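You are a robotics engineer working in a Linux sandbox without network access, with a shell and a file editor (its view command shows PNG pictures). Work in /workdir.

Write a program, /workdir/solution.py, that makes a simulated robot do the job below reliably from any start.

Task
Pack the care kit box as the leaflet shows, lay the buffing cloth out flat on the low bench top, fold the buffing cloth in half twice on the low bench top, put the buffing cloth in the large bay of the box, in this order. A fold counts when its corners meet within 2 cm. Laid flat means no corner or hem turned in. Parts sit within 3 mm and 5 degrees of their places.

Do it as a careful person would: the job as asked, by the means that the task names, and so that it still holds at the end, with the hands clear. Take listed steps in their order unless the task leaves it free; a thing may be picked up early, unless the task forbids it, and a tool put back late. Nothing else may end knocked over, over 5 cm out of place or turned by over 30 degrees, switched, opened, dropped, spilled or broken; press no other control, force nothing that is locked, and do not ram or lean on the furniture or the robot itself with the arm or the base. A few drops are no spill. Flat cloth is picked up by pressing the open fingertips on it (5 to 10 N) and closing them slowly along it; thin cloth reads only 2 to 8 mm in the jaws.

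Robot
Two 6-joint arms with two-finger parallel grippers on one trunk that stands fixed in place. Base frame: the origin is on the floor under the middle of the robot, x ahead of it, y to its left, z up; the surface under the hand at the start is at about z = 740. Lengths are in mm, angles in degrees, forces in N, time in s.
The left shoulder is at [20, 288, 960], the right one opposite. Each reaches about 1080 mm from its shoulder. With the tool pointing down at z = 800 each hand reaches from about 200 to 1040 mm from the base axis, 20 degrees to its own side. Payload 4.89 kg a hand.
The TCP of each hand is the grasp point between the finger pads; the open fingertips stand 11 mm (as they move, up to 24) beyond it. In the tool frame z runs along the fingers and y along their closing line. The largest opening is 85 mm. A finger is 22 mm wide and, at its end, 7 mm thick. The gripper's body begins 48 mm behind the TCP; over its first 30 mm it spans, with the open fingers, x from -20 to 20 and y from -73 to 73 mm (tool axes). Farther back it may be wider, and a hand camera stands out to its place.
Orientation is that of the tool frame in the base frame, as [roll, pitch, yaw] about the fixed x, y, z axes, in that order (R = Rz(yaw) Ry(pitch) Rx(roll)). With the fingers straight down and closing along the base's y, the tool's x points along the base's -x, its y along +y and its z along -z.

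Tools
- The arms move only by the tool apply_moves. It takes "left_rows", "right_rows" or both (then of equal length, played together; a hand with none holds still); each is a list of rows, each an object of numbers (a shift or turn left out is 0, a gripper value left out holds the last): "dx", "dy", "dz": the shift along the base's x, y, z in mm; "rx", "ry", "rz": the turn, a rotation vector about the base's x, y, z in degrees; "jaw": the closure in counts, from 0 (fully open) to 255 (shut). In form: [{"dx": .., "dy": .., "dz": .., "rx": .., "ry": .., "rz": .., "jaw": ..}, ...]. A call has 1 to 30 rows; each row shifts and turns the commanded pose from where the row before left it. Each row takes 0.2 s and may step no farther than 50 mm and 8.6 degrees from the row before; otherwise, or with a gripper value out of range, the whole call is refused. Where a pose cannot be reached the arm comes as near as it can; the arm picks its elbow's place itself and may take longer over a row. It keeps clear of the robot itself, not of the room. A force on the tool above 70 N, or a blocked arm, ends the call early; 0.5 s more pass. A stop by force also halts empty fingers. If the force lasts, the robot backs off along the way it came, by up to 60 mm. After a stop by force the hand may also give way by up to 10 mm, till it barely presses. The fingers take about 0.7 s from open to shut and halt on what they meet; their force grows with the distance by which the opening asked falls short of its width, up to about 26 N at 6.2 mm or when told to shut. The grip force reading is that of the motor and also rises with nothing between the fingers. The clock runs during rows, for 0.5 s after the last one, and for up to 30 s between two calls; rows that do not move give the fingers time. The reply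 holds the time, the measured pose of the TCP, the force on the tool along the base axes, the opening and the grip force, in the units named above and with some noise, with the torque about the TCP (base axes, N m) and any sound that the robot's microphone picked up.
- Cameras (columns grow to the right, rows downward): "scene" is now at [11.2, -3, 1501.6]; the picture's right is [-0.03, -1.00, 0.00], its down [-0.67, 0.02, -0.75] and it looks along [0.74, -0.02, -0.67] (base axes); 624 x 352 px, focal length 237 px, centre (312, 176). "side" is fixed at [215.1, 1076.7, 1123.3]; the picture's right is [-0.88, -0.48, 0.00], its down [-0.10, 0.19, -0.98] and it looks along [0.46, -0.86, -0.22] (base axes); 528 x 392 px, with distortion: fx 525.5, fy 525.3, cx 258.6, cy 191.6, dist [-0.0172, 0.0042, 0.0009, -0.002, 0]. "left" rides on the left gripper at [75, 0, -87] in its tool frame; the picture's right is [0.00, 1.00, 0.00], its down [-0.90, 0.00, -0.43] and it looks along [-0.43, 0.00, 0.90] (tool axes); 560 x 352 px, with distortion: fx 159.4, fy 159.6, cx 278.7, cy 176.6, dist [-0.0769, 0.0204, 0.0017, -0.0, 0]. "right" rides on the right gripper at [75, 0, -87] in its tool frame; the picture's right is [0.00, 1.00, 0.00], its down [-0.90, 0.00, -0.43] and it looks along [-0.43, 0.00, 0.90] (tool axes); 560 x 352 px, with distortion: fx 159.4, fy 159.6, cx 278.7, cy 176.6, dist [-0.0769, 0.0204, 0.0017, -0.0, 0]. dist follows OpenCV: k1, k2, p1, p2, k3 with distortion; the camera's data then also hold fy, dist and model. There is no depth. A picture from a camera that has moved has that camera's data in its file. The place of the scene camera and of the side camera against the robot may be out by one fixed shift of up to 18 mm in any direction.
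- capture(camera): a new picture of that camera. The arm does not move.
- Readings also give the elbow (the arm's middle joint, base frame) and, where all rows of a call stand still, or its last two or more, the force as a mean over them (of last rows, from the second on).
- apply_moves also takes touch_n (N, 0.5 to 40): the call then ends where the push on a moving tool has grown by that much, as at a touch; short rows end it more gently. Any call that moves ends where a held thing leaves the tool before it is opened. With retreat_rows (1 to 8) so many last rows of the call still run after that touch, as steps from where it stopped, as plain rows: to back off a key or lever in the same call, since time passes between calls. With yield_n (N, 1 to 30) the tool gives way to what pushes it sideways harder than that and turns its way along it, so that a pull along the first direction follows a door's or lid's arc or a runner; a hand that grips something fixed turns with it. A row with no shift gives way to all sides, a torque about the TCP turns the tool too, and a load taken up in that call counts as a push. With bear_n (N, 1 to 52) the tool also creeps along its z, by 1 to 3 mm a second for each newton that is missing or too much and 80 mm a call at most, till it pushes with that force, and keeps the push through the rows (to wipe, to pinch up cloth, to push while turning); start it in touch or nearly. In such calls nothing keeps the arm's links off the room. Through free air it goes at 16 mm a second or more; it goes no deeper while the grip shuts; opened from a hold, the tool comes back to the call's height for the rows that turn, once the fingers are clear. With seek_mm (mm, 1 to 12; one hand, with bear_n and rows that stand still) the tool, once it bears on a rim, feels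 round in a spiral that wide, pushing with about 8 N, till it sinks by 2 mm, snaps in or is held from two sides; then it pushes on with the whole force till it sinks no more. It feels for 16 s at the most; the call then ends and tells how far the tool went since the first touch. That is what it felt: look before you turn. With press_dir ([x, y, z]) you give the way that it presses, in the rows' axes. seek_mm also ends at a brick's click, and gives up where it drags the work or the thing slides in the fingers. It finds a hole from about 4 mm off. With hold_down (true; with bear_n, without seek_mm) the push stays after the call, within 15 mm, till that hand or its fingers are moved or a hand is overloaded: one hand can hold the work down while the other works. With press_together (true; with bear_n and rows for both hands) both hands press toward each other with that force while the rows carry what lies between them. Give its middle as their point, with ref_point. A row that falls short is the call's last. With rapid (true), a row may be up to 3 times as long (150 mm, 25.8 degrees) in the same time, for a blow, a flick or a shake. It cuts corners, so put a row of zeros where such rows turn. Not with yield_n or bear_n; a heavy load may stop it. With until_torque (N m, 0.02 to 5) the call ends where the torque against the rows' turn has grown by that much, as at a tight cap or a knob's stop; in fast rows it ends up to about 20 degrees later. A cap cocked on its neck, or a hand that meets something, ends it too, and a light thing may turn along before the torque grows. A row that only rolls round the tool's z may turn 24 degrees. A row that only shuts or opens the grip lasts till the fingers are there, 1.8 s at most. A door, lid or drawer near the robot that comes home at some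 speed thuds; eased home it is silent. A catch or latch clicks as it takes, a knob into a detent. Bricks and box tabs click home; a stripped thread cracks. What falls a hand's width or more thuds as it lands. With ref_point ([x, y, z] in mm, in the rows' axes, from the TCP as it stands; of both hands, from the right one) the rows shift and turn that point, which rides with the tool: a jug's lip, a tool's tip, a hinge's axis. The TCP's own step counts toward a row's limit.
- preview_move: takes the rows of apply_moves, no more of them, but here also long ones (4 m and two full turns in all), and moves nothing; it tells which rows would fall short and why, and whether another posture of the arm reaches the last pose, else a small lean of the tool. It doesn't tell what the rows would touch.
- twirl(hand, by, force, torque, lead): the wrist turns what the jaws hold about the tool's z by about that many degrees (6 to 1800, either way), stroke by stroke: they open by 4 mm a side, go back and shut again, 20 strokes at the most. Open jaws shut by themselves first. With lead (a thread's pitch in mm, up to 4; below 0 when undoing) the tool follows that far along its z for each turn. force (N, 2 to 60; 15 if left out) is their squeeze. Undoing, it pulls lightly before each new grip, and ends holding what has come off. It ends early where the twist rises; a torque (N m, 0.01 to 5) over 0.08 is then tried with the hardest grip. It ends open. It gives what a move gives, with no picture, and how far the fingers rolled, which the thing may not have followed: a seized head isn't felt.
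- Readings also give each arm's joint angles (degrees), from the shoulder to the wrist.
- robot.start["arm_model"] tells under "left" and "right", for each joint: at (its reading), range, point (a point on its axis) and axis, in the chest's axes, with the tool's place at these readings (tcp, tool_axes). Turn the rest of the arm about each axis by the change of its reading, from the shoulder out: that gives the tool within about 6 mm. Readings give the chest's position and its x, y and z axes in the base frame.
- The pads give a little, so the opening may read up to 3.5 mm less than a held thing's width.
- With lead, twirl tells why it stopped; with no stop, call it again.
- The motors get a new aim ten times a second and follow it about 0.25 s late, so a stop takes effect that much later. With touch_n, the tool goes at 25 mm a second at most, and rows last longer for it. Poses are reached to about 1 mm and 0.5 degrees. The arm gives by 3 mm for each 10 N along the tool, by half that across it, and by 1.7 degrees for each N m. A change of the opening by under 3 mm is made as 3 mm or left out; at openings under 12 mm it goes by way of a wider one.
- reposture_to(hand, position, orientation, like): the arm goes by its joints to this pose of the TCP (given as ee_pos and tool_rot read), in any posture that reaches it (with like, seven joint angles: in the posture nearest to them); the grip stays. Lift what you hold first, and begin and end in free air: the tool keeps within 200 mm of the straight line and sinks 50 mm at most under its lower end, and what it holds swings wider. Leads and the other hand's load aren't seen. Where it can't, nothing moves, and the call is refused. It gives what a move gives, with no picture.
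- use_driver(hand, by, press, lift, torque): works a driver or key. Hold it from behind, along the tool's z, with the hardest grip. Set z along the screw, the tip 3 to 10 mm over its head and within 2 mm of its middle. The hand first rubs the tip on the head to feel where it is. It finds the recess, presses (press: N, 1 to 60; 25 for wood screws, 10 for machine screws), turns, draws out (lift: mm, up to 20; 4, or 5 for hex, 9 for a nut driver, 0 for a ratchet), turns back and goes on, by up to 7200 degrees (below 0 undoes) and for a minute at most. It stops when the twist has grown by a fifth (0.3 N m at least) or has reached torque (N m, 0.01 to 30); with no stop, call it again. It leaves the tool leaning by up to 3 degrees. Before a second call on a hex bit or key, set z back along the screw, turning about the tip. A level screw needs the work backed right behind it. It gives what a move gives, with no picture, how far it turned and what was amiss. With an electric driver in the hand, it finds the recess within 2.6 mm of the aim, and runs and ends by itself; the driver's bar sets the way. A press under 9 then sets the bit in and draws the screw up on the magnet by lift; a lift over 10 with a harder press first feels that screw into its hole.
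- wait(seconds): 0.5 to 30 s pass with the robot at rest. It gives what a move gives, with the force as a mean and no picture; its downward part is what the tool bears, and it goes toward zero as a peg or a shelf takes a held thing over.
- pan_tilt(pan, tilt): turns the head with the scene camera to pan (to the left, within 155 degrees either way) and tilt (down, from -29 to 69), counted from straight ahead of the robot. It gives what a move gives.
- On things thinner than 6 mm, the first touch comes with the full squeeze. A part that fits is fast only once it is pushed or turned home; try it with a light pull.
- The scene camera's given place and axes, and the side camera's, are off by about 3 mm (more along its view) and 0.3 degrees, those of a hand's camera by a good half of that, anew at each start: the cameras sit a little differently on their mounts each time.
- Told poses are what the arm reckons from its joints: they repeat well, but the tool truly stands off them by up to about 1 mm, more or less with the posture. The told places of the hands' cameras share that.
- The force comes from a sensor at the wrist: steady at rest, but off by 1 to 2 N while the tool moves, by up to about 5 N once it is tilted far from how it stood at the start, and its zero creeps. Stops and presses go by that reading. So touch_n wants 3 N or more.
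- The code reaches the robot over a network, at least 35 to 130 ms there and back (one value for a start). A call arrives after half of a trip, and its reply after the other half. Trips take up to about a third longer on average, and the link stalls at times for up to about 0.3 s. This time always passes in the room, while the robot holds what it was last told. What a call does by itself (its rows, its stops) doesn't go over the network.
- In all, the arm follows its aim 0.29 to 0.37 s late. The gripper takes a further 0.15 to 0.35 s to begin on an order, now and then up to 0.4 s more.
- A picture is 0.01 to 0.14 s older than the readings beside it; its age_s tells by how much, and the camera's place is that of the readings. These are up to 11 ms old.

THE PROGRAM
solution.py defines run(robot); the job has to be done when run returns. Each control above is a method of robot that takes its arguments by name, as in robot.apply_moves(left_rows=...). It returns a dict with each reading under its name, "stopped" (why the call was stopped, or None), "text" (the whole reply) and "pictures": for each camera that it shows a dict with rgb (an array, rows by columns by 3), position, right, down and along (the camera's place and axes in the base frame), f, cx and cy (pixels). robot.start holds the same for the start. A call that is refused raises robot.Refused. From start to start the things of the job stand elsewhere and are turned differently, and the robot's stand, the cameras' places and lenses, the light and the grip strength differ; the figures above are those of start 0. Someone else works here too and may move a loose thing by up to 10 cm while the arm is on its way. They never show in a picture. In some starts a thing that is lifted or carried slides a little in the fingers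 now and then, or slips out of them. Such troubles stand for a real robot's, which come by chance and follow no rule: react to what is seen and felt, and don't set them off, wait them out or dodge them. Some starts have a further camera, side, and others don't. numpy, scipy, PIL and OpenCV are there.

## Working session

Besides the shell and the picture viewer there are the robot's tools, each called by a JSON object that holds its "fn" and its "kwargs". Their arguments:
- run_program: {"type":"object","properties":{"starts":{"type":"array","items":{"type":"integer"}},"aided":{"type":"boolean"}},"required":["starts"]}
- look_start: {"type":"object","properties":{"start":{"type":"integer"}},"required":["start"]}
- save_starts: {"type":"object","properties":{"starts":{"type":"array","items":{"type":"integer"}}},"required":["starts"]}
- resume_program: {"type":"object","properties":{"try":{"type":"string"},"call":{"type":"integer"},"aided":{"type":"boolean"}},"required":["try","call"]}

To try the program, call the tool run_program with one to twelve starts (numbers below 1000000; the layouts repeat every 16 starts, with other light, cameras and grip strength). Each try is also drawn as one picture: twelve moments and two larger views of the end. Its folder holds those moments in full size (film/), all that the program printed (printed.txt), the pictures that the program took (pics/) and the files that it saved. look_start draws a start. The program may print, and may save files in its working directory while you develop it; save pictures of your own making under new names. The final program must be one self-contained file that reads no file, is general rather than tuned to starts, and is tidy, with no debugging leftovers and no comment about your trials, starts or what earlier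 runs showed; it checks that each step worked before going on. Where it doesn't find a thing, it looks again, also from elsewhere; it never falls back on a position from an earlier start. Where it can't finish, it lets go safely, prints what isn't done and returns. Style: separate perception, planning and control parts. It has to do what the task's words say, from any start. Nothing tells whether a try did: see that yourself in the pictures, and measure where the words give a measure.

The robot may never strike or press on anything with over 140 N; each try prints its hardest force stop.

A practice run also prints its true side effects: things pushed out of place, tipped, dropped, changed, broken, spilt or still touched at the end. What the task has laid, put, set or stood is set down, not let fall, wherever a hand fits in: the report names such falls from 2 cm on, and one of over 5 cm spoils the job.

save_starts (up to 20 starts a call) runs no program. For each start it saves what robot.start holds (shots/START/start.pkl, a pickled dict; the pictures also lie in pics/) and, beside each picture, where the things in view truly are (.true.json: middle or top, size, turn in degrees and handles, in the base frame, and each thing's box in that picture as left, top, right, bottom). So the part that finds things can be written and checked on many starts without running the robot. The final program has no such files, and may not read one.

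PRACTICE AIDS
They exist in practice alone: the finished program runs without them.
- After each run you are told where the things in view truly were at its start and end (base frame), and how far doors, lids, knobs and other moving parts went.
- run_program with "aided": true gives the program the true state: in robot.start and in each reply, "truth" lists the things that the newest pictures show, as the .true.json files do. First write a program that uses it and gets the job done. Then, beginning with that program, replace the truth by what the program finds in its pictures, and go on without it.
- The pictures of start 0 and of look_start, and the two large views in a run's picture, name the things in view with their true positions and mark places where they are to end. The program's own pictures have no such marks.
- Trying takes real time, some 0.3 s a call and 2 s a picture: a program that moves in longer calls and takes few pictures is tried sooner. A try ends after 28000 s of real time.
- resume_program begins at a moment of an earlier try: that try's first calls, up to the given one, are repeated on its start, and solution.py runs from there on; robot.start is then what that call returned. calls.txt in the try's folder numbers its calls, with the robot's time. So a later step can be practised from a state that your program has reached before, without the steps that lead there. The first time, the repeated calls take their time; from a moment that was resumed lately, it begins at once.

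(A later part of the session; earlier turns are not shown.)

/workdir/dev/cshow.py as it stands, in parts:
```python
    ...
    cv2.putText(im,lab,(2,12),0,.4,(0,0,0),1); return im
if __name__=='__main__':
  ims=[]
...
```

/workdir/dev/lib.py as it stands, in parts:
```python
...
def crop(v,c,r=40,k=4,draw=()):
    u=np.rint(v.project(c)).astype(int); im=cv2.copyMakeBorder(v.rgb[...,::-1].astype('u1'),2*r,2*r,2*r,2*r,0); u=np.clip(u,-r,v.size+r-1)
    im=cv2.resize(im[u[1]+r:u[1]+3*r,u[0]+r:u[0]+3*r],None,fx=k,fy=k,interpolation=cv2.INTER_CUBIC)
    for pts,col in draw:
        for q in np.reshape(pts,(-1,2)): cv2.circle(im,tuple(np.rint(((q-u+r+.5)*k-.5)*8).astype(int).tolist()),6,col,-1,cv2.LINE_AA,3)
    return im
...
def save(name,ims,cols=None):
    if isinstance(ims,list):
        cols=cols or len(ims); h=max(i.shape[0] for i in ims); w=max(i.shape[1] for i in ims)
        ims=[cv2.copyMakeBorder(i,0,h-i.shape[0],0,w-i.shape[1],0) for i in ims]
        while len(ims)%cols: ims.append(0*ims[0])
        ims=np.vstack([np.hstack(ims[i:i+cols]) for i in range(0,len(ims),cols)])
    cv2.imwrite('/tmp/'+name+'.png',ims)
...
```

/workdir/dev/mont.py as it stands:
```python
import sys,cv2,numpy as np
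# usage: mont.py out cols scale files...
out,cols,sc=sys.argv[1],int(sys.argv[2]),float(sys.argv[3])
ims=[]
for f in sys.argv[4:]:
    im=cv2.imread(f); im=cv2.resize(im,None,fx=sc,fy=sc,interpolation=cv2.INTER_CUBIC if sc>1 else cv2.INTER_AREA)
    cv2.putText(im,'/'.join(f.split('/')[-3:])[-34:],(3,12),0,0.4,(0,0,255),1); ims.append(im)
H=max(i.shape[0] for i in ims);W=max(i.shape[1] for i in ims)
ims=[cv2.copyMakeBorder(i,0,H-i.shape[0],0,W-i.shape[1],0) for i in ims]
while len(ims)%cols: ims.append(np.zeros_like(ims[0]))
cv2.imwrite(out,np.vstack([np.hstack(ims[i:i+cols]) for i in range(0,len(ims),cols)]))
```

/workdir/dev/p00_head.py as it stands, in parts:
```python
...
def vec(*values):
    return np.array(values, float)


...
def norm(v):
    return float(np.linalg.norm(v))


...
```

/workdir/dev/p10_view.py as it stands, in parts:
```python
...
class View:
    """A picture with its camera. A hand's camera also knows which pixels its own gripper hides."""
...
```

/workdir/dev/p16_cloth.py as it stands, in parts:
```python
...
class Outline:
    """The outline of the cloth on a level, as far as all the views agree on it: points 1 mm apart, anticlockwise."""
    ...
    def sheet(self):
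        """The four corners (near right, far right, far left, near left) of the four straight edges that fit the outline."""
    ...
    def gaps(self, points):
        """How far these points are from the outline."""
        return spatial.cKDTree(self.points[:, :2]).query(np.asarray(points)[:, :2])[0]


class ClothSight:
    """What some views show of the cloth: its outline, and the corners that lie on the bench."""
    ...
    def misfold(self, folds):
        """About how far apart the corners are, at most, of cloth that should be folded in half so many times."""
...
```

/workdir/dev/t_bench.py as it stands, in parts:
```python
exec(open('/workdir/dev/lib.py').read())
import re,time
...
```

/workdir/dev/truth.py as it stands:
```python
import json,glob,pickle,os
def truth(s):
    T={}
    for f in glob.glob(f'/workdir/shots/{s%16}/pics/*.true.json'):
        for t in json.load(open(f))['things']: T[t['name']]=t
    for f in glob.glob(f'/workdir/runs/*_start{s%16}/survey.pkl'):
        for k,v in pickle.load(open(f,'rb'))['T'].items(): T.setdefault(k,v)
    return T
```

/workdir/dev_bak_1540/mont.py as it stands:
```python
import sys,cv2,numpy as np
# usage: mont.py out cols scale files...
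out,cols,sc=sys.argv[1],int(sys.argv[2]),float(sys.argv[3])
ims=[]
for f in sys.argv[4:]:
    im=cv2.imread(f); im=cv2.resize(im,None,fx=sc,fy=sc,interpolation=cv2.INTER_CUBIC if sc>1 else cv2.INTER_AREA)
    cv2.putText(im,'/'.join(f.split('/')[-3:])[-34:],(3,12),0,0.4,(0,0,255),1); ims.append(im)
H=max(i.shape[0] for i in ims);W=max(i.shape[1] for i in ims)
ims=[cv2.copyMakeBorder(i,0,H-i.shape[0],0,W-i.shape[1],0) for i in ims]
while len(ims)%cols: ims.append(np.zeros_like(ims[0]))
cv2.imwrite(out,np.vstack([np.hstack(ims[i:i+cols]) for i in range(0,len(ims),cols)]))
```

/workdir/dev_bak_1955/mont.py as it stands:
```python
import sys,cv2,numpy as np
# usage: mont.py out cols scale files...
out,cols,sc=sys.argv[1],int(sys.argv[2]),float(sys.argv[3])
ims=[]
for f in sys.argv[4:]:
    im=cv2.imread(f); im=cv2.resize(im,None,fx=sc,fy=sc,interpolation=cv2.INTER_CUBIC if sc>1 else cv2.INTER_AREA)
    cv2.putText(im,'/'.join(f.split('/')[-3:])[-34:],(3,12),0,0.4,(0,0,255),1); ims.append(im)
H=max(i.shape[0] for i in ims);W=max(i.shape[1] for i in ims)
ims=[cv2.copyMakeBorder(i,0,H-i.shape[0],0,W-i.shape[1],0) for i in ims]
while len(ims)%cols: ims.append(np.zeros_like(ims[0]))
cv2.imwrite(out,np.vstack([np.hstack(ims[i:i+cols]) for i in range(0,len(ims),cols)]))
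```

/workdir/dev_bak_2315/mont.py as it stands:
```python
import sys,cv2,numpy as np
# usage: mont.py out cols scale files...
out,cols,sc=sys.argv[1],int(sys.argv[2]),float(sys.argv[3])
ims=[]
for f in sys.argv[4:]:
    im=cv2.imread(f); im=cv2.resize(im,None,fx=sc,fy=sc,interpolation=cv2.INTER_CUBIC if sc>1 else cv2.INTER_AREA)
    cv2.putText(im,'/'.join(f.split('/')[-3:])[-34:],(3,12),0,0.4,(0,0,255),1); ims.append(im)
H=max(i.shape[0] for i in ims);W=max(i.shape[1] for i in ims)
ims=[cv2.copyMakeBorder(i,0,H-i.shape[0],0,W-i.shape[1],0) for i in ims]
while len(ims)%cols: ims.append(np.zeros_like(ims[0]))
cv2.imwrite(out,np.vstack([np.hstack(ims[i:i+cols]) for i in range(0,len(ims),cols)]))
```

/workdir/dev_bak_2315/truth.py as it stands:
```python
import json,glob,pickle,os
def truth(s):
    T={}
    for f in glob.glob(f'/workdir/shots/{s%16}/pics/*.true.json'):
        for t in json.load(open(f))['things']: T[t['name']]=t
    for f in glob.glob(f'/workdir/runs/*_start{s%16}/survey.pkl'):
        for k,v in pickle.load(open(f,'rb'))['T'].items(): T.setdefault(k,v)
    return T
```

View /tmp/o.png

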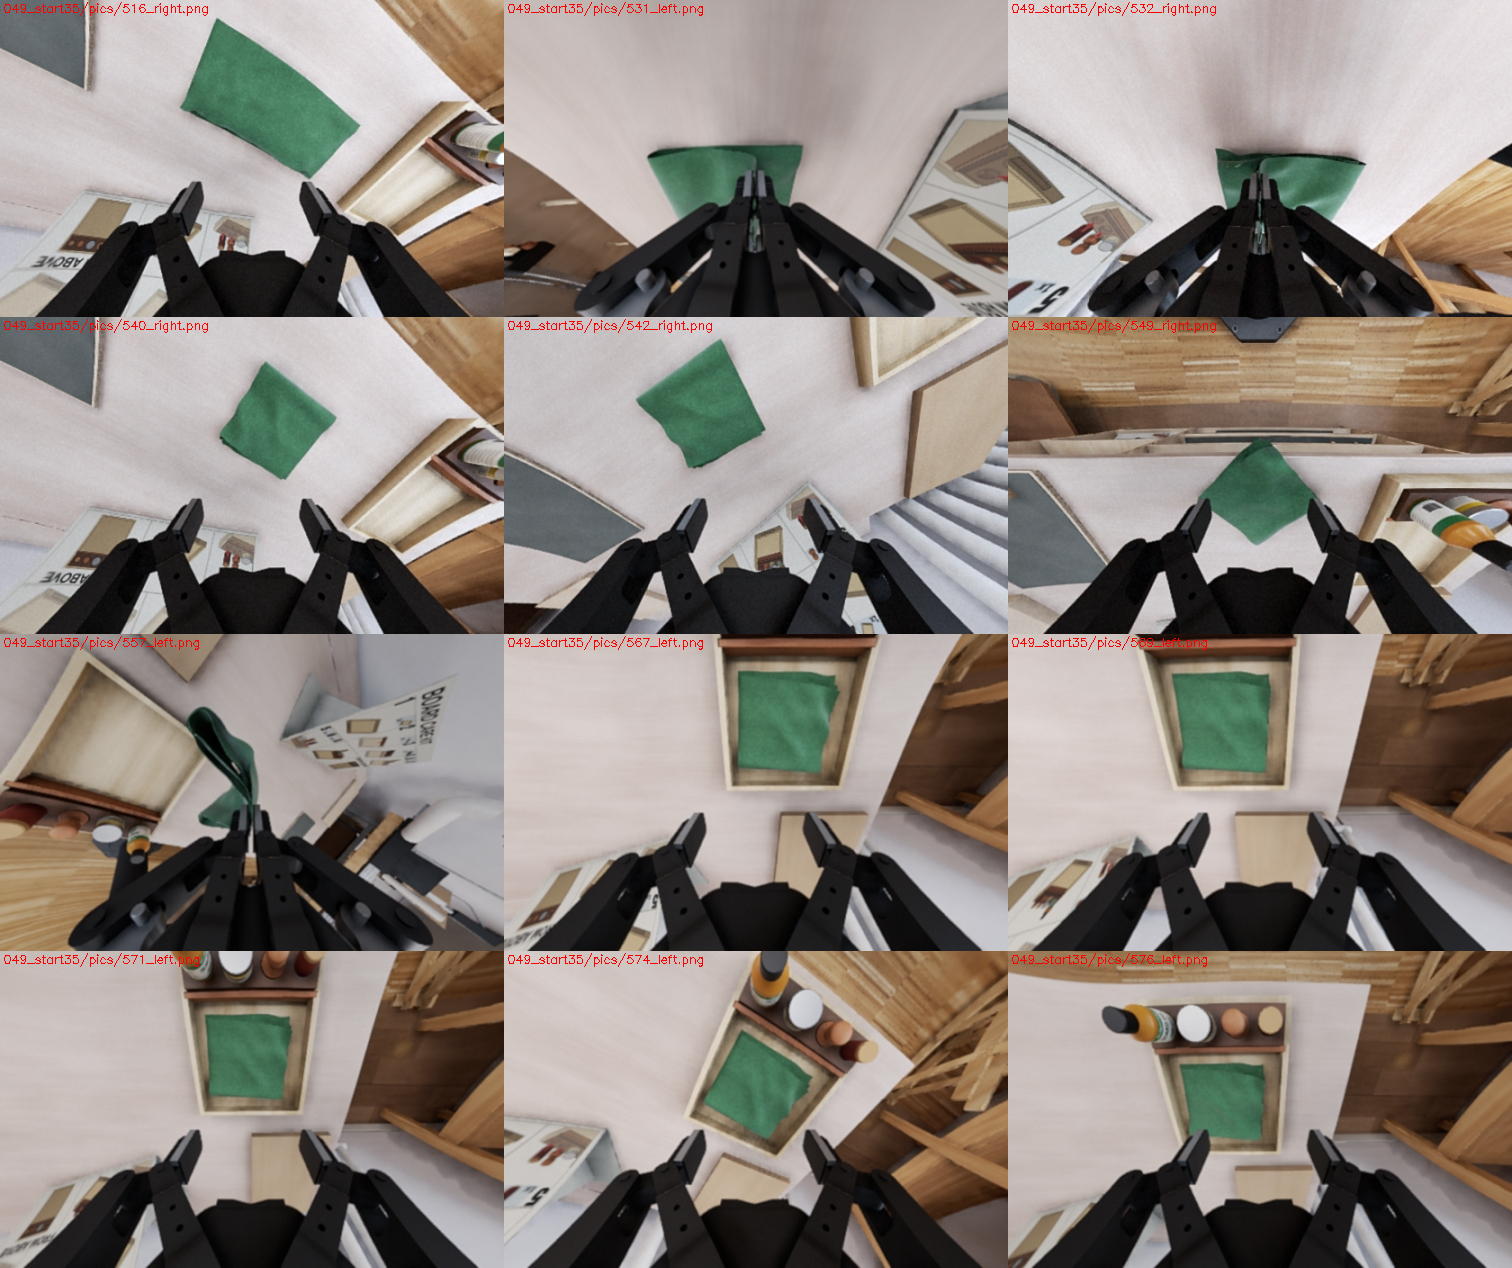

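```bash
cd /workdir; cat > dev/zoom.py <<'EOF'
# zoom.py RUN x,y,z r k pic... : crops of saved pictures round a point -> /tmp/o.png
exec(open('/workdir/dev/lib.py').read())
def pic(run,name):
    d=json.load(open(f'/workdir/runs/{run}/pics/{name}.json')); d['rgb']=cv2.imread(f'/workdir/runs/{run}/pics/{name}.png')[...,::-1]; return View(d)
if __name__=='__main__':
    ims=[]
    for a in sys.argv[4:]:
        run,name,p=a.split(':'); v=pic(run,name); im=crop(v,vec(*map(float,p.split(','))),int(sys.argv[2]),int(sys.argv[3]))
        im=np.clip(255*(im/255.)**0.7,0,255).astype('u1'); cv2.putText(im,run[4:]+' '+name,(3,12),0,.45,(0,0,255),1); ims.append(im)
    save('o',ims,int(sys.argv[1]))
EOF
R=049_start35; python3 dev/zoom.py 3 50 5 $R:532_right:880,-130,745 $R:540_right:850,-90,745 $R:542_right:850,-90,745 $R:549_right:620,0,745 $R:567_left:770,340,750 $R:574_left:770,340,750
```

```text
(no output)
```

View /tmp/o.png

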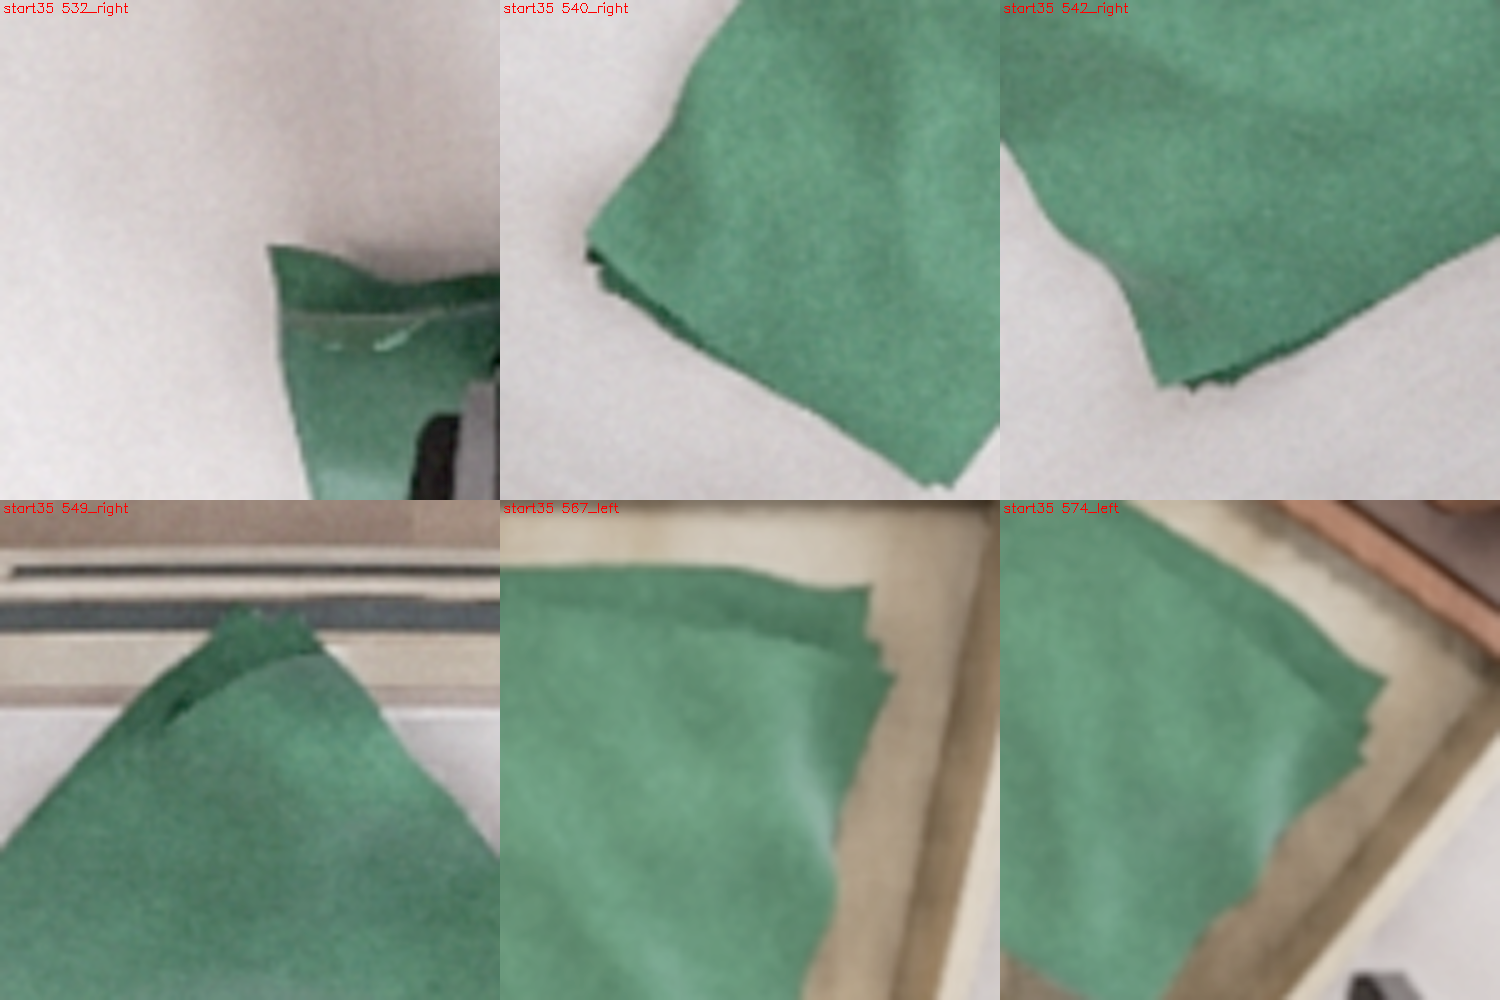

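```bash
cd /workdir; for r in runs/04[5678]_start*; do if grep -q "^is_stowed" $r/log.txt; then echo "== $r"; grep -E "^>>|^misfold|^grip_hem|^is_stowed" $r/log.txt | tail -12 | cut -c1-150 | grep -v "^is_st"; fi; done
```

```text
== runs/045_start10
misfold 1 10.7 GAPS [3 10 283 284 285 287] TRUE [895 93 741] [885 91 742] [880 -192 741] [877 -193 741] top 754 open 0.50 (0.0s)
grip_hem y-2 o1.9/43 y-109 o1.9/43 (0.0s)
>> gripped GAPS [6 11 283 287 288 292] TRUE [880 -133 741] [876 -123 742] [588 -127 750] [593 -128 747] top 754 open 0.50
>> landed GAPS [4 9 43 44 46 47] TRUE [885 -133 742] [883 -124 743] [852 -135 775] [852 -135 771] top 775 open 0.26
>> released GAPS [3 8 10 11 15 15] TRUE [884 -134 741] [882 -126 742] [882 -139 750] [879 -138 750] top 756 open 0.26
>> patted GAPS [6 8 9 9 14 14] TRUE [884 -135 741] [882 -126 742] [884 -138 748] [878 -139 747] top 754 open 0.27
misfold 2 12.6 GAPS [6 8 9 9 14 14] TRUE [884 -135 741] [882 -126 742] [884 -138 748] [878 -139 747] top 754 open 0.27 (0.0s)
grip_hem y3 o3.0/43 (0.0s)
>> gripped GAPS [5 5 7 8 13 14] TRUE [583 0 751] [590 -4 749] [580 3 753] [583 7 753] top 754 open 0.27
>> released GAPS [5 8 9 9 10 12] TRUE [724 377 747] [729 369 748] [726 377 752] [734 376 754] top 767 open 0.25
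misfold 2 9.7 GAPS [5 8 9 9 10 12] TRUE [724 377 747] [729 369 748] [726 377 752] [734 376 754] top 768 open 0.25 (0.0s)
== runs/046_start11
misfold 1 4.6 GAPS [3 4 288 289 290 291] TRUE [889 83 742] [887 81 741] [887 -207 741] [883 -208 741] top 754 open 0.52 (0.0s)
grip_hem y4 o2.3/23 y-106 o2.3/23 (0.0s)
>> gripped GAPS [3 6 288 290 290 292] TRUE [882 -128 742] [880 -126 741] [592 -124 747] [590 -118 748] top 751 open 0.50
>> landed GAPS [5 6 42 42 44 45] TRUE [887 -131 742] [883 -129 741] [854 -131 772] [855 -125 772] top 772 open 0.26
>> released GAPS [5 6 6 6 7 7] TRUE [887 -131 742] [883 -129 741] [881 -131 746] [885 -126 746] top 759 open 0.26
>> patted GAPS [5 5 6 6 6 7] TRUE [887 -131 742] [883 -129 741] [881 -131 746] [885 -126 745] top 753 open 0.26
misfold 2 4.4 GAPS [5 5 6 6 6 7] TRUE [887 -131 742] [883 -129 741] [881 -131 746] [885 -126 745] top 753 open 0.26 (0.0s)
grip_hem y3 o3.6/23 (0.0s)
>> gripped GAPS [3 5 5 10 10 12] TRUE [581 3 752] [592 4 747] [584 7 752] [584 2 752] top 753 open 0.27
>> released GAPS [1 4 9 9 12 12] TRUE [733 379 748] [730 381 747] [738 373 752] [737 372 752] top 760 open 0.26
misfold 2 9.7 GAPS [1 4 8 9 11 12] TRUE [734 380 748] [730 381 747] [738 373 752] [737 373 751] top 760 open 0.26 (0.0s)
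== runs/046_start8
misfold 1 5.2 GAPS [4 4 289 291 292 294] TRUE [896 93 742] [881 -199 741] [884 -201 743] [895 90 745] top 748 open 0.51 (0.0s)
grip_hem y1 o2.9/21 y-111 o2.9/20 (0.0s)
>> gripped GAPS [5 6 288 292 293 297] TRUE [886 -130 742] [594 -125 745] [589 -126 748] [882 -129 744] top 748 open 0.53
>> landed GAPS [3 6 38 39 43 45] TRUE [887 -131 741] [855 -129 770] [856 -130 773] [883 -130 745] top 773 open 0.25
>> released GAPS [3 3 6 6 6 8] TRUE [887 -132 741] [884 -131 748] [887 -132 747] [884 -131 742] top 759 open 0.26
>> patted GAPS [3 4 4 4 5 7] TRUE [887 -131 741] [884 -131 747] [887 -132 746] [884 -131 743] top 759 open 0.26
misfold 2 6.1 GAPS [3 4 4 4 5 7] TRUE [887 -131 741] [884 -131 747] [887 -132 746] [884 -131 743] top 759 open 0.26 (0.0s)
grip_hem y-1 o3.6/21 (0.0s)
>> gripped GAPS [2 2 2 3 4 5] TRUE [585 0 751] [586 2 752] [583 0 753] [587 1 750] top 759 open 0.26
>> released GAPS [6 7 7 9 11 15] TRUE [731 372 747] [741 368 757] [734 369 757] [735 368 750] top 766 open 0.25
misfold 2 7.6 GAPS [6 6 7 10 10 15] TRUE [731 372 747] [742 368 757] [735 369 756] [735 368 750] top 765 open 0.25 (0.0s)
== runs/047_start14
misfold 1 6.4 GAPS [9 18 283 287 289 293] TRUE [881 -198 741] [868 -192 752] [874 95 748] [879 91 741] top 752 open 0.50 (0.0s)
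grip_hem y0 o2.0/33 y-113 o2.0/33 (0.0s)
>> gripped GAPS [9 9 286 287 289 290] TRUE [593 -126 746] [592 -117 747] [882 -125 749] [879 -129 741] top 751 open 0.51
>> landed GAPS [9 13 38 39 39 40] TRUE [857 -129 770] [857 -120 769] [890 -124 750] [883 -131 741] top 770 open 0.26
>> released GAPS [4 8 8 9 10 10] TRUE [884 -130 751] [886 -123 747] [888 -126 746] [883 -131 741] top 767 open 0.26
>> patted GAPS [4 4 5 8 9 10] TRUE [888 -127 748] [887 -123 745] [889 -126 744] [883 -131 741] top 755 open 0.26
misfold 2 5.1 GAPS [4 4 5 8 9 10] TRUE [888 -127 748] [887 -123 745] [889 -126 744] [883 -131 741] top 755 open 0.26 (0.0s)
grip_hem y-2 o3.1/33 (0.0s)
>> gripped GAPS [2 3 5 14 16 16] TRUE [581 2 753] [584 -1 751] [581 0 752] [595 6 746] top 756 open 0.26
>> released GAPS [3 5 7 11 13 14] TRUE [733 371 758] [733 372 755] [728 374 755] [738 375 746] top 761 open 0.27
misfold 2 8.6 GAPS [3 5 6 9 11 13] TRUE [732 372 755] [732 372 752] [728 375 752] [739 372 746] top 760 open 0.27 (0.0s)
== runs/047_start15
misfold 1 10.3 GAPS [3 6 285 286 288 289] TRUE [939 94 742] [940 91 743] [937 -195 742] [931 -194 741] top 755 open 0.50 (0.0s)
grip_hem y7 o1.9/45 y-106 o1.9/45 (0.0s)
>> gripped GAPS [3 8 288 291 291 294] TRUE [933 -128 742] [930 -128 743] [639 -126 749] [642 -119 747] top 751 open 0.50
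>> landed GAPS [3 7 40 40 42 43] TRUE [935 -130 742] [932 -131 743] [905 -132 772] [904 -125 771] top 773 open 0.25
>> released GAPS [3 7 7 7 8 9] TRUE [935 -130 741] [932 -131 742] [935 -133 748] [931 -127 748] top 756 open 0.26
>> patted GAPS [3 6 6 6 8 8] TRUE [935 -130 741] [932 -131 742] [935 -134 746] [931 -127 747] top 756 open 0.26
misfold 2 3.8 GAPS [3 6 6 6 8 8] TRUE [935 -130 741] [932 -131 742] [935 -134 746] [931 -127 747] top 756 open 0.26 (0.0s)
grip_hem y2 o3.1/45 (0.0s)
>> gripped GAPS [3 3 4 4 5 7] TRUE [632 1 752] [633 4 752] [629 4 754] [636 3 752] top 756 open 0.26
>> released GAPS [3 6 7 10 10 15] TRUE [774 380 748] [780 380 749] [780 380 752] [787 373 752] top 767 open 0.25
misfold 2 9.0 GAPS [2 6 7 10 10 15] TRUE [775 381 748] [781 380 749] [781 381 751] [788 374 752] top 765 open 0.25 (0.0s)
== runs/048_start17
misfold 1 3.9 GAPS [4 6 286 286 291 291] TRUE [885 87 744] [887 -204 745] [889 -204 741] [884 82 741] top 751 open 0.52 (0.0s)
grip_hem y2 o2.4/21 y-107 o2.4/21 (0.0s)
>> gripped GAPS [5 7 287 289 292 294] TRUE [884 -130 745] [590 -123 748] [592 -127 746] [879 -128 741] top 751 open 0.51
>> landed GAPS [4 7 35 36 36 37] TRUE [884 -130 746] [860 -128 772] [859 -132 772] [879 -128 741] top 774 open 0.24
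>> released GAPS [5 6 7 8 11 13] TRUE [884 -130 742] [890 -130 743] [888 -134 748] [879 -128 741] top 757 open 0.25
>> patted GAPS [5 6 7 8 11 13] TRUE [884 -130 742] [890 -130 743] [888 -134 748] [879 -128 741] top 757 open 0.25
misfold 2 3.4 GAPS [5 6 7 8 11 13] TRUE [884 -130 742] [890 -130 743] [888 -134 748] [879 -128 741] top 757 open 0.25 (0.0s)
grip_hem y9 o3.6/22 (0.0s)
>> gripped GAPS [5 6 6 6 11 12] TRUE [586 8 750] [582 4 752] [581 9 753] [591 11 748] top 756 open 0.26
>> released GAPS [1 4 5 5 6 6] TRUE [736 373 748] [732 371 750] [734 373 753] [736 374 747] top 763 open 0.26
misfold 2 7.9 GAPS [1 4 5 5 6 6] TRUE [736 373 748] [732 371 750] [734 373 753] [736 374 747] top 759 open 0.26 (0.0s)
== runs/048_start18
misfold 1 5.7 GAPS [5 7 286 289 290 293] TRUE [884 -196 747] [885 90 745] [889 93 744] [886 -200 741] top 753 open 0.51 (0.0s)
grip_hem y3 o2.5/20 y-111 o2.5/20 (0.0s)
>> gripped GAPS [4 5 283 287 287 291] TRUE [594 -127 747] [877 -129 745] [881 -132 744] [590 -128 747] top 750 open 0.51
>> landed GAPS [6 6 38 43 43 48] TRUE [851 -130 768] [883 -126 747] [886 -130 743] [850 -131 774] top 775 open 0.25
>> released GAPS [4 5 5 5 7 8] TRUE [881 -131 745] [883 -127 744] [885 -131 742] [881 -134 747] top 761 open 0.25
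>> patted GAPS [2 4 5 5 6 7] TRUE [881 -132 745] [883 -128 744] [885 -131 742] [881 -134 746] top 760 open 0.25
misfold 2 7.4 GAPS [2 4 5 5 6 7] TRUE [881 -132 745] [883 -128 744] [885 -131 742] [881 -134 746] top 760 open 0.25 (0.0s)
grip_hem y5 o4.0/20 (0.0s)
>> gripped GAPS [3 3 3 5 6 8] TRUE [585 4 751] [586 1 750] [583 2 750] [582 7 753] top 761 open 0.26
>> released GAPS [2 5 7 7 8 10] TRUE [735 371 752] [733 371 751] [730 377 752] [739 374 754] top 766 open 0.26
misfold 2 12.9 GAPS [3 3 6 7 8 9] TRUE [735 372 751] [732 371 751] [729 377 752] [737 374 753] top 762 open 0.26 (0.0s)
== runs/048_start21
misfold 1 8.8 GAPS [7 13 290 291 293 294] TRUE [874 -198 751] [893 92 743] [899 95 741] [883 -198 742] top 753 open 0.50 (0.0s)
grip_hem y-1 o2.1/44 y-110 o2.1/44 (0.0s)
>> gripped GAPS [7 9 290 292 293 295] TRUE [589 -119 748] [881 -123 742] [884 -129 741] [591 -128 747] top 752 open 0.51
>> landed GAPS [7 9 42 42 45 46] TRUE [858 -122 772] [889 -126 744] [890 -132 741] [857 -131 771] top 772 open 0.25
>> released GAPS [2 6 7 8 8 9] TRUE [888 -126 745] [889 -127 744] [889 -132 741] [885 -132 749] top 766 open 0.25
>> patted GAPS [2 5 5 6 7 8] TRUE [888 -126 745] [889 -127 744] [889 -132 741] [887 -130 748] top 760 open 0.25
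misfold 2 4.8 GAPS [2 5 5 6 7 8] TRUE [888 -126 745] [889 -127 744] [889 -132 741] [887 -130 748] top 760 open 0.25 (0.0s)
grip_hem y2 o3.3/45 (0.0s)
>> gripped GAPS [1 2 4 4 5 5] TRUE [582 0 752] [581 -1 752] [578 3 752] [580 3 753] top 761 open 0.26
>> released GAPS [4 6 8 9 12 16] TRUE [733 369 752] [730 372 751] [726 378 747] [737 371 756] top 766 open 0.26
misfold 2 9.9 GAPS [4 5 8 8 12 15] TRUE [733 369 751] [730 372 750] [726 378 747] [736 371 755] top 764 open 0.26 (0.0s)
== runs/048_start23
misfold 1 5.2 GAPS [8 13 278 280 289 290] TRUE [890 84 756] [877 -204 742] [885 -206 741] [891 74 748] top 756 open 0.50 (0.0s)
grip_hem y3 o2.4/32 y-111 o2.1/32 (0.0s)
>> gripped GAPS [10 13 282 282 291 291] TRUE [881 -118 757] [590 -118 748] [590 -128 748] [872 -119 748] top 757 open 0.50
>> landed GAPS [10 12 32 35 35 36] TRUE [882 -128 755] [852 -121 771] [852 -131 774] [874 -123 748] top 774 open 0.26
>> released GAPS [4 6 9 9 11 15] TRUE [882 -127 755] [881 -124 753] [880 -132 758] [874 -123 748] top 760 open 0.26
>> patted GAPS [5 5 9 12 15 17] TRUE [883 -129 750] [881 -125 749] [881 -133 752] [872 -121 743] top 756 open 0.26
misfold 2 4.2 GAPS [5 5 9 12 15 17] TRUE [883 -129 750] [881 -125 749] [881 -133 752] [872 -121 743] top 756 open 0.26 (0.0s)
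grip_hem y6 o3.1/32 (0.0s)
>> gripped GAPS [2 4 5 6 8 8] TRUE [580 5 752] [585 3 751] [580 8 754] [586 4 750] top 756 open 0.26
>> released GAPS [4 6 7 7 9 10] TRUE [728 376 754] [732 368 751] [733 372 756] [731 378 754] top 761 open 0.27
misfold 2 14.5 GAPS [4 6 7 7 9 10] TRUE [728 376 754] [732 368 751] [733 372 756] [731 378 754] top 761 open 0.27 (0.0s)
```

```bash
cd /workdir; P=runs/049_start41/pics; ls $P | grep png | awk -F_ '$1>440 && $1<660' | tr '\n' ' '
```

```text
444_right.png 446_right.png 453_right.png 459_left.png 460_right.png 468_right.png 470_right.png 478_right.png 485_left.png 496_left.png 498_left.png 506_left.png 509_left.png 511_left.png 513_left.png 515_left.png 518_left.png 532_right.png 534_right.png 537_right.png 546_left.png 549_left.png 566_right.png 568_right.png 576_left.png 577_right.png 591_right.png 593_right.png 596_right.png 604_left.png 607_left.png 624_right.png 626_right.png 634_left.png 635_right.png 647_right.png 649_right.png 657_left.png 658_right.png 
```

```bash
cd /workdir; P=runs/049_start41/pics; python3 dev/mont.py /tmp/o.png 3 0.9 $P/{444_right,468_right,470_right,478_right,485_left,496_left,498_left,509_left,513_left}.png; python3 - <<'EOF'
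import sys; sys.argv=['x']
src=open('/workdir/dev/zoom.py').read().split("if __name__")[0]; exec(src)
V=[pic('049_start41',n) for n in ('496_left','498_left')]
s=ClothSight(V,((540,-480),(1110,480)),752); print(s.misfold(2)); c=s.outline.sheet(); print(c.round(), np.linalg.norm(np.roll(c,-1,0)-c,axis=1))
EOF
```

```text
17.84583978255398
[[720. 237. 752.]
 [874. 229. 752.]
 [879. 372. 752.]
 [727. 377. 752.]] [153.92291989 143.63635172 152.07373583 140.61100116]
```

View /tmp/o.png

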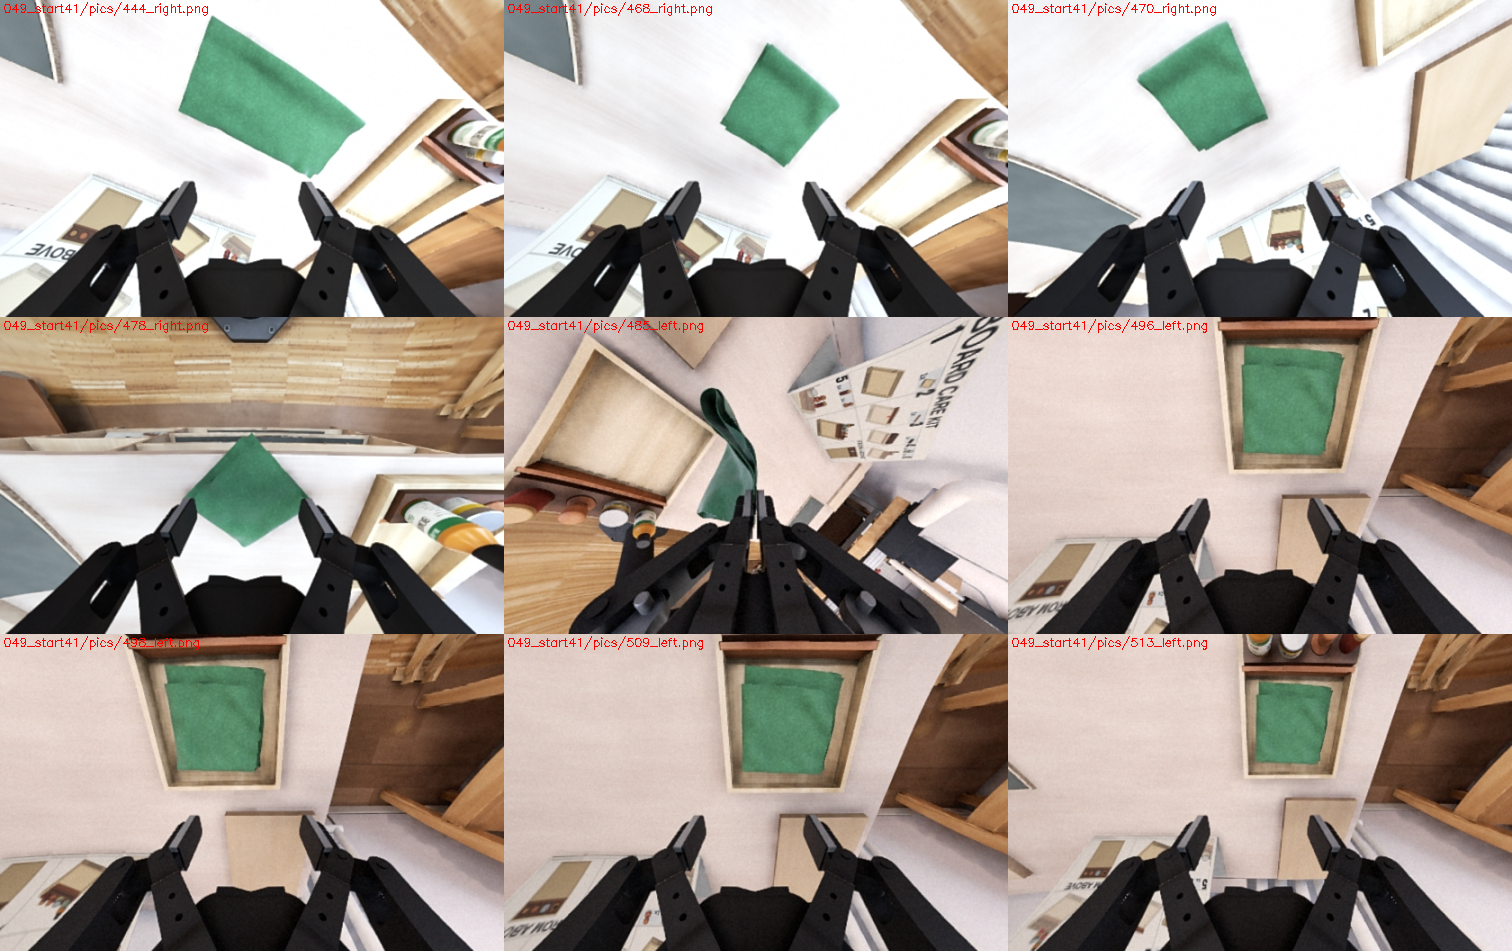

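```bash
cd /workdir; cat > dev/t_bay.py <<'EOF'
import sys; sys.argv=['x']
exec(open('/workdir/dev/zoom.py').read().split("if __name__")[0])
G={'045_start10':12,'046_start11':12,'046_start8':15,'047_start14':13,'047_start15':15,'048_start17':6,'048_start18':9,'048_start21':15,'048_start23':10,'049_start32':18,'049_start35':30,'049_start36':17,'049_start41':12}
ims=[]
for run,g in G.items():
    names=sorted((f[:-4] for f in os.listdir(f'/workdir/runs/{run}/pics') if f.endswith('left.png')),key=lambda n:int(n.split('_')[0]))
    V=[pic(run,n) for n in names[-7:]]; V=[v for v in V if abs(v.camera.p[2]-1000)<12 and v.camera.p[0]>760][-2:]
    if len(V)<2: print(run,'few'); continue
    x0=np.mean([v.camera.p[0] for v in V])
    reg=((x0-130,180),(x0+130,430))
    s=ClothSight(V,reg,752); c=s.outline.sheet(); ends=np.roll(c,-1,0)
    rim=np.concatenate([np.linspace(a,b,40) for a,b in zip(c,ends)])
    k=c[3]; near=np.linalg.norm(rim-k,axis=1)<70
    O=[Outline([v],reg,752) for v in V]
    par=max(O[0].gaps(O[1].points[np.linalg.norm(O[1].points-k,axis=1)<70]).max(),O[1].gaps(O[0].points[np.linalg.norm(O[0].points-k,axis=1)<70]).max())
    print(run,'true',g,'misfold %.1f'%s.misfold(2),'rimgap %.1f near %.1f'%(s.outline.gaps(rim).max(),s.outline.gaps(rim[near]).max()),'parallax %.1f'%par,np.linalg.norm(ends-c,axis=1).round(),[v.camera.p.round().tolist() for v in V][0])
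    im=crop(V[0],k+vec(25,-25,0),36,4); im=np.clip(255*(im/255.)**0.8,0,255).astype('u1'); cv2.putText(im,'%s %d'%(run,g),(3,12),0,.45,(0,0,255),1); ims.append(im)
save('o',ims,5)
EOF
python3 dev/t_bay.py
```

```text
045_start10 true 12 misfold 5.1 rimgap 4.4 near 4.4 parallax 3.0 [138. 148. 139. 139.] [798.0, 252.0, 999.0]
046_start11 true 12 misfold 8.0 rimgap 6.1 near 3.1 parallax 3.0 [145. 149. 143. 143.] [801.0, 254.0, 999.0]
046_start8 true 15 misfold 4.3 rimgap 2.5 near 2.0 parallax 2.2 [139. 147. 142. 143.] [803.0, 252.0, 1000.0]
047_start14 true 13 misfold 6.3 rimgap 8.1 near 7.6 parallax 3.0 [145. 145. 141. 148.] [797.0, 251.0, 999.0]
047_start15 true 15 misfold 5.5 rimgap 5.3 near 1.8 parallax 4.6 [137. 146. 142. 137.] [849.0, 359.0, 1000.0]
048_start17 true 6 misfold 5.4 rimgap 3.4 near 1.8 parallax 4.0 [143. 146. 139. 137.] [801.0, 255.0, 1000.0]
048_start18 true 9 misfold 10.8 rimgap 5.4 near 3.3 parallax 3.0 [137. 150. 143. 140.] [802.0, 254.0, 999.0]
048_start21 true 15 misfold 7.6 rimgap 7.5 near 3.4 parallax 3.0 [141. 149. 143. 148.] [802.0, 252.0, 999.0]
048_start23 true 10 misfold 14.3 rimgap 8.3 near 4.2 parallax 1.8 [145. 147. 141. 152.] [801.0, 252.0, 1000.0]
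049_start32 true 18 misfold 7.9 rimgap 2.8 near 2.5 parallax 1.9 [136. 149. 144. 144.] [801.0, 255.0, 1000.0]
049_start35 true 30 misfold 4.1 rimgap 6.5 near 6.5 parallax 3.9 [141. 145. 147. 140.] [801.0, 250.0, 999.0]
049_start36 true 17 misfold 3.0 rimgap 8.6 near 5.3 parallax 3.0 [146. 147. 142. 145.] [801.0, 254.0, 1000.0]
049_start41 true 12 misfold 3.7 rimgap 6.7 near 2.6 parallax 3.6 [144. 146. 142. 143.] [804.0, 257.0, 998.0]
```

View /tmp/o.png

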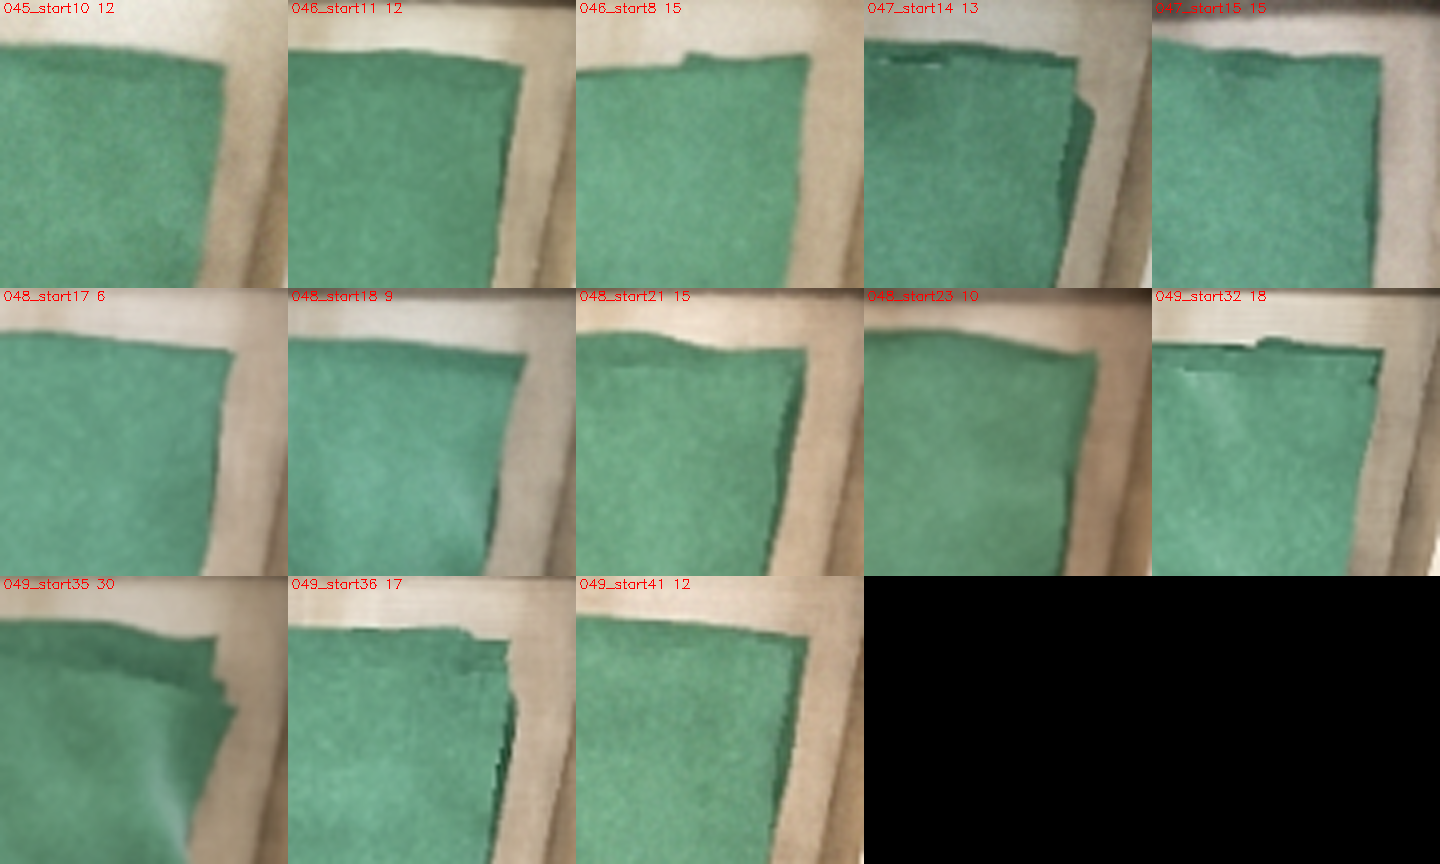

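```bash
cd /workdir; cat > dev/t_f2.py <<'EOF'
import sys; sys.argv=['x']
exec(open('/workdir/dev/zoom.py').read().split("if __name__")[0])
G={'045_start10':12,'046_start11':12,'046_start8':15,'047_start14':13,'047_start15':15,'048_start17':6,'048_start18':9,'048_start21':15,'048_start23':10,'049_start32':18,'049_start35':30,'049_start36':17,'049_start41':12}
ims=[]
for run,g in G.items():
    names=sorted((f[:-4] for f in os.listdir(f'/workdir/runs/{run}/pics') if f.endswith('right.png')),key=lambda n:int(n.split('_')[0]))
    V=[pic(run,n) for n in names[-3:-1]]
    reg=((680,-250),(1050,130))
    s=ClothSight(V,reg,744.5); c=s.outline.sheet(); ends=np.roll(c,-1,0)
    rim=np.concatenate([np.linspace(a,b,40) for a,b in zip(c,ends)])
    k=c[1]; near=np.linalg.norm(rim-k,axis=1)<70
    print(run,'true',g,'misfold %.1f'%s.misfold(2),'rimgap %.1f near %.1f'%(s.outline.gaps(rim).max(),s.outline.gaps(rim[near]).max()),np.linalg.norm(ends-c,axis=1).round())
    im=crop(V[1],k+vec(-40,35,0),48,3); im=np.clip(255*(im/255.)**0.8,0,255).astype('u1'); cv2.putText(im,'%s %d'%(run,g),(3,12),0,.45,(0,0,255),1); ims.append(im)
save('o',ims,5)
EOF
python3 dev/t_f2.py
```

```text
045_start10 true 12 misfold 5.3 rimgap 3.0 near 2.8 [141. 148. 147. 148.]
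046_start11 true 12 misfold 3.2 rimgap 2.8 near 2.2 [142. 143. 142. 147.]
046_start8 true 15 misfold 5.9 rimgap 2.6 near 2.6 [144. 147. 148. 148.]
047_start14 true 13 misfold 4.0 rimgap 3.0 near 3.0 [145. 147. 144. 146.]
047_start15 true 15 misfold 3.8 rimgap 2.1 near 1.0 [145. 144. 140. 147.]
048_start17 true 6 misfold 4.6 rimgap 3.0 near 3.0 [144. 142. 144. 145.]
048_start18 true 9 misfold 7.0 rimgap 2.3 near 1.8 [137. 141. 145. 149.]
048_start21 true 15 misfold 5.1 rimgap 3.2 near 1.4 [142. 141. 141. 148.]
048_start23 true 10 misfold 6.1 rimgap 1.8 near 0.8 [142. 146. 140. 148.]
049_start32 true 18 misfold 11.7 rimgap 3.2 near 3.2 [142. 148. 148. 151.]
049_start35 true 30 misfold 7.9 rimgap 7.1 near 7.1 [141. 149. 144. 143.]
049_start36 true 17 misfold 6.1 rimgap 4.1 near 4.1 [146. 148. 145. 148.]
049_start41 true 12 misfold 13.8 rimgap 2.5 near 1.7 [142. 144. 145. 152.]
```

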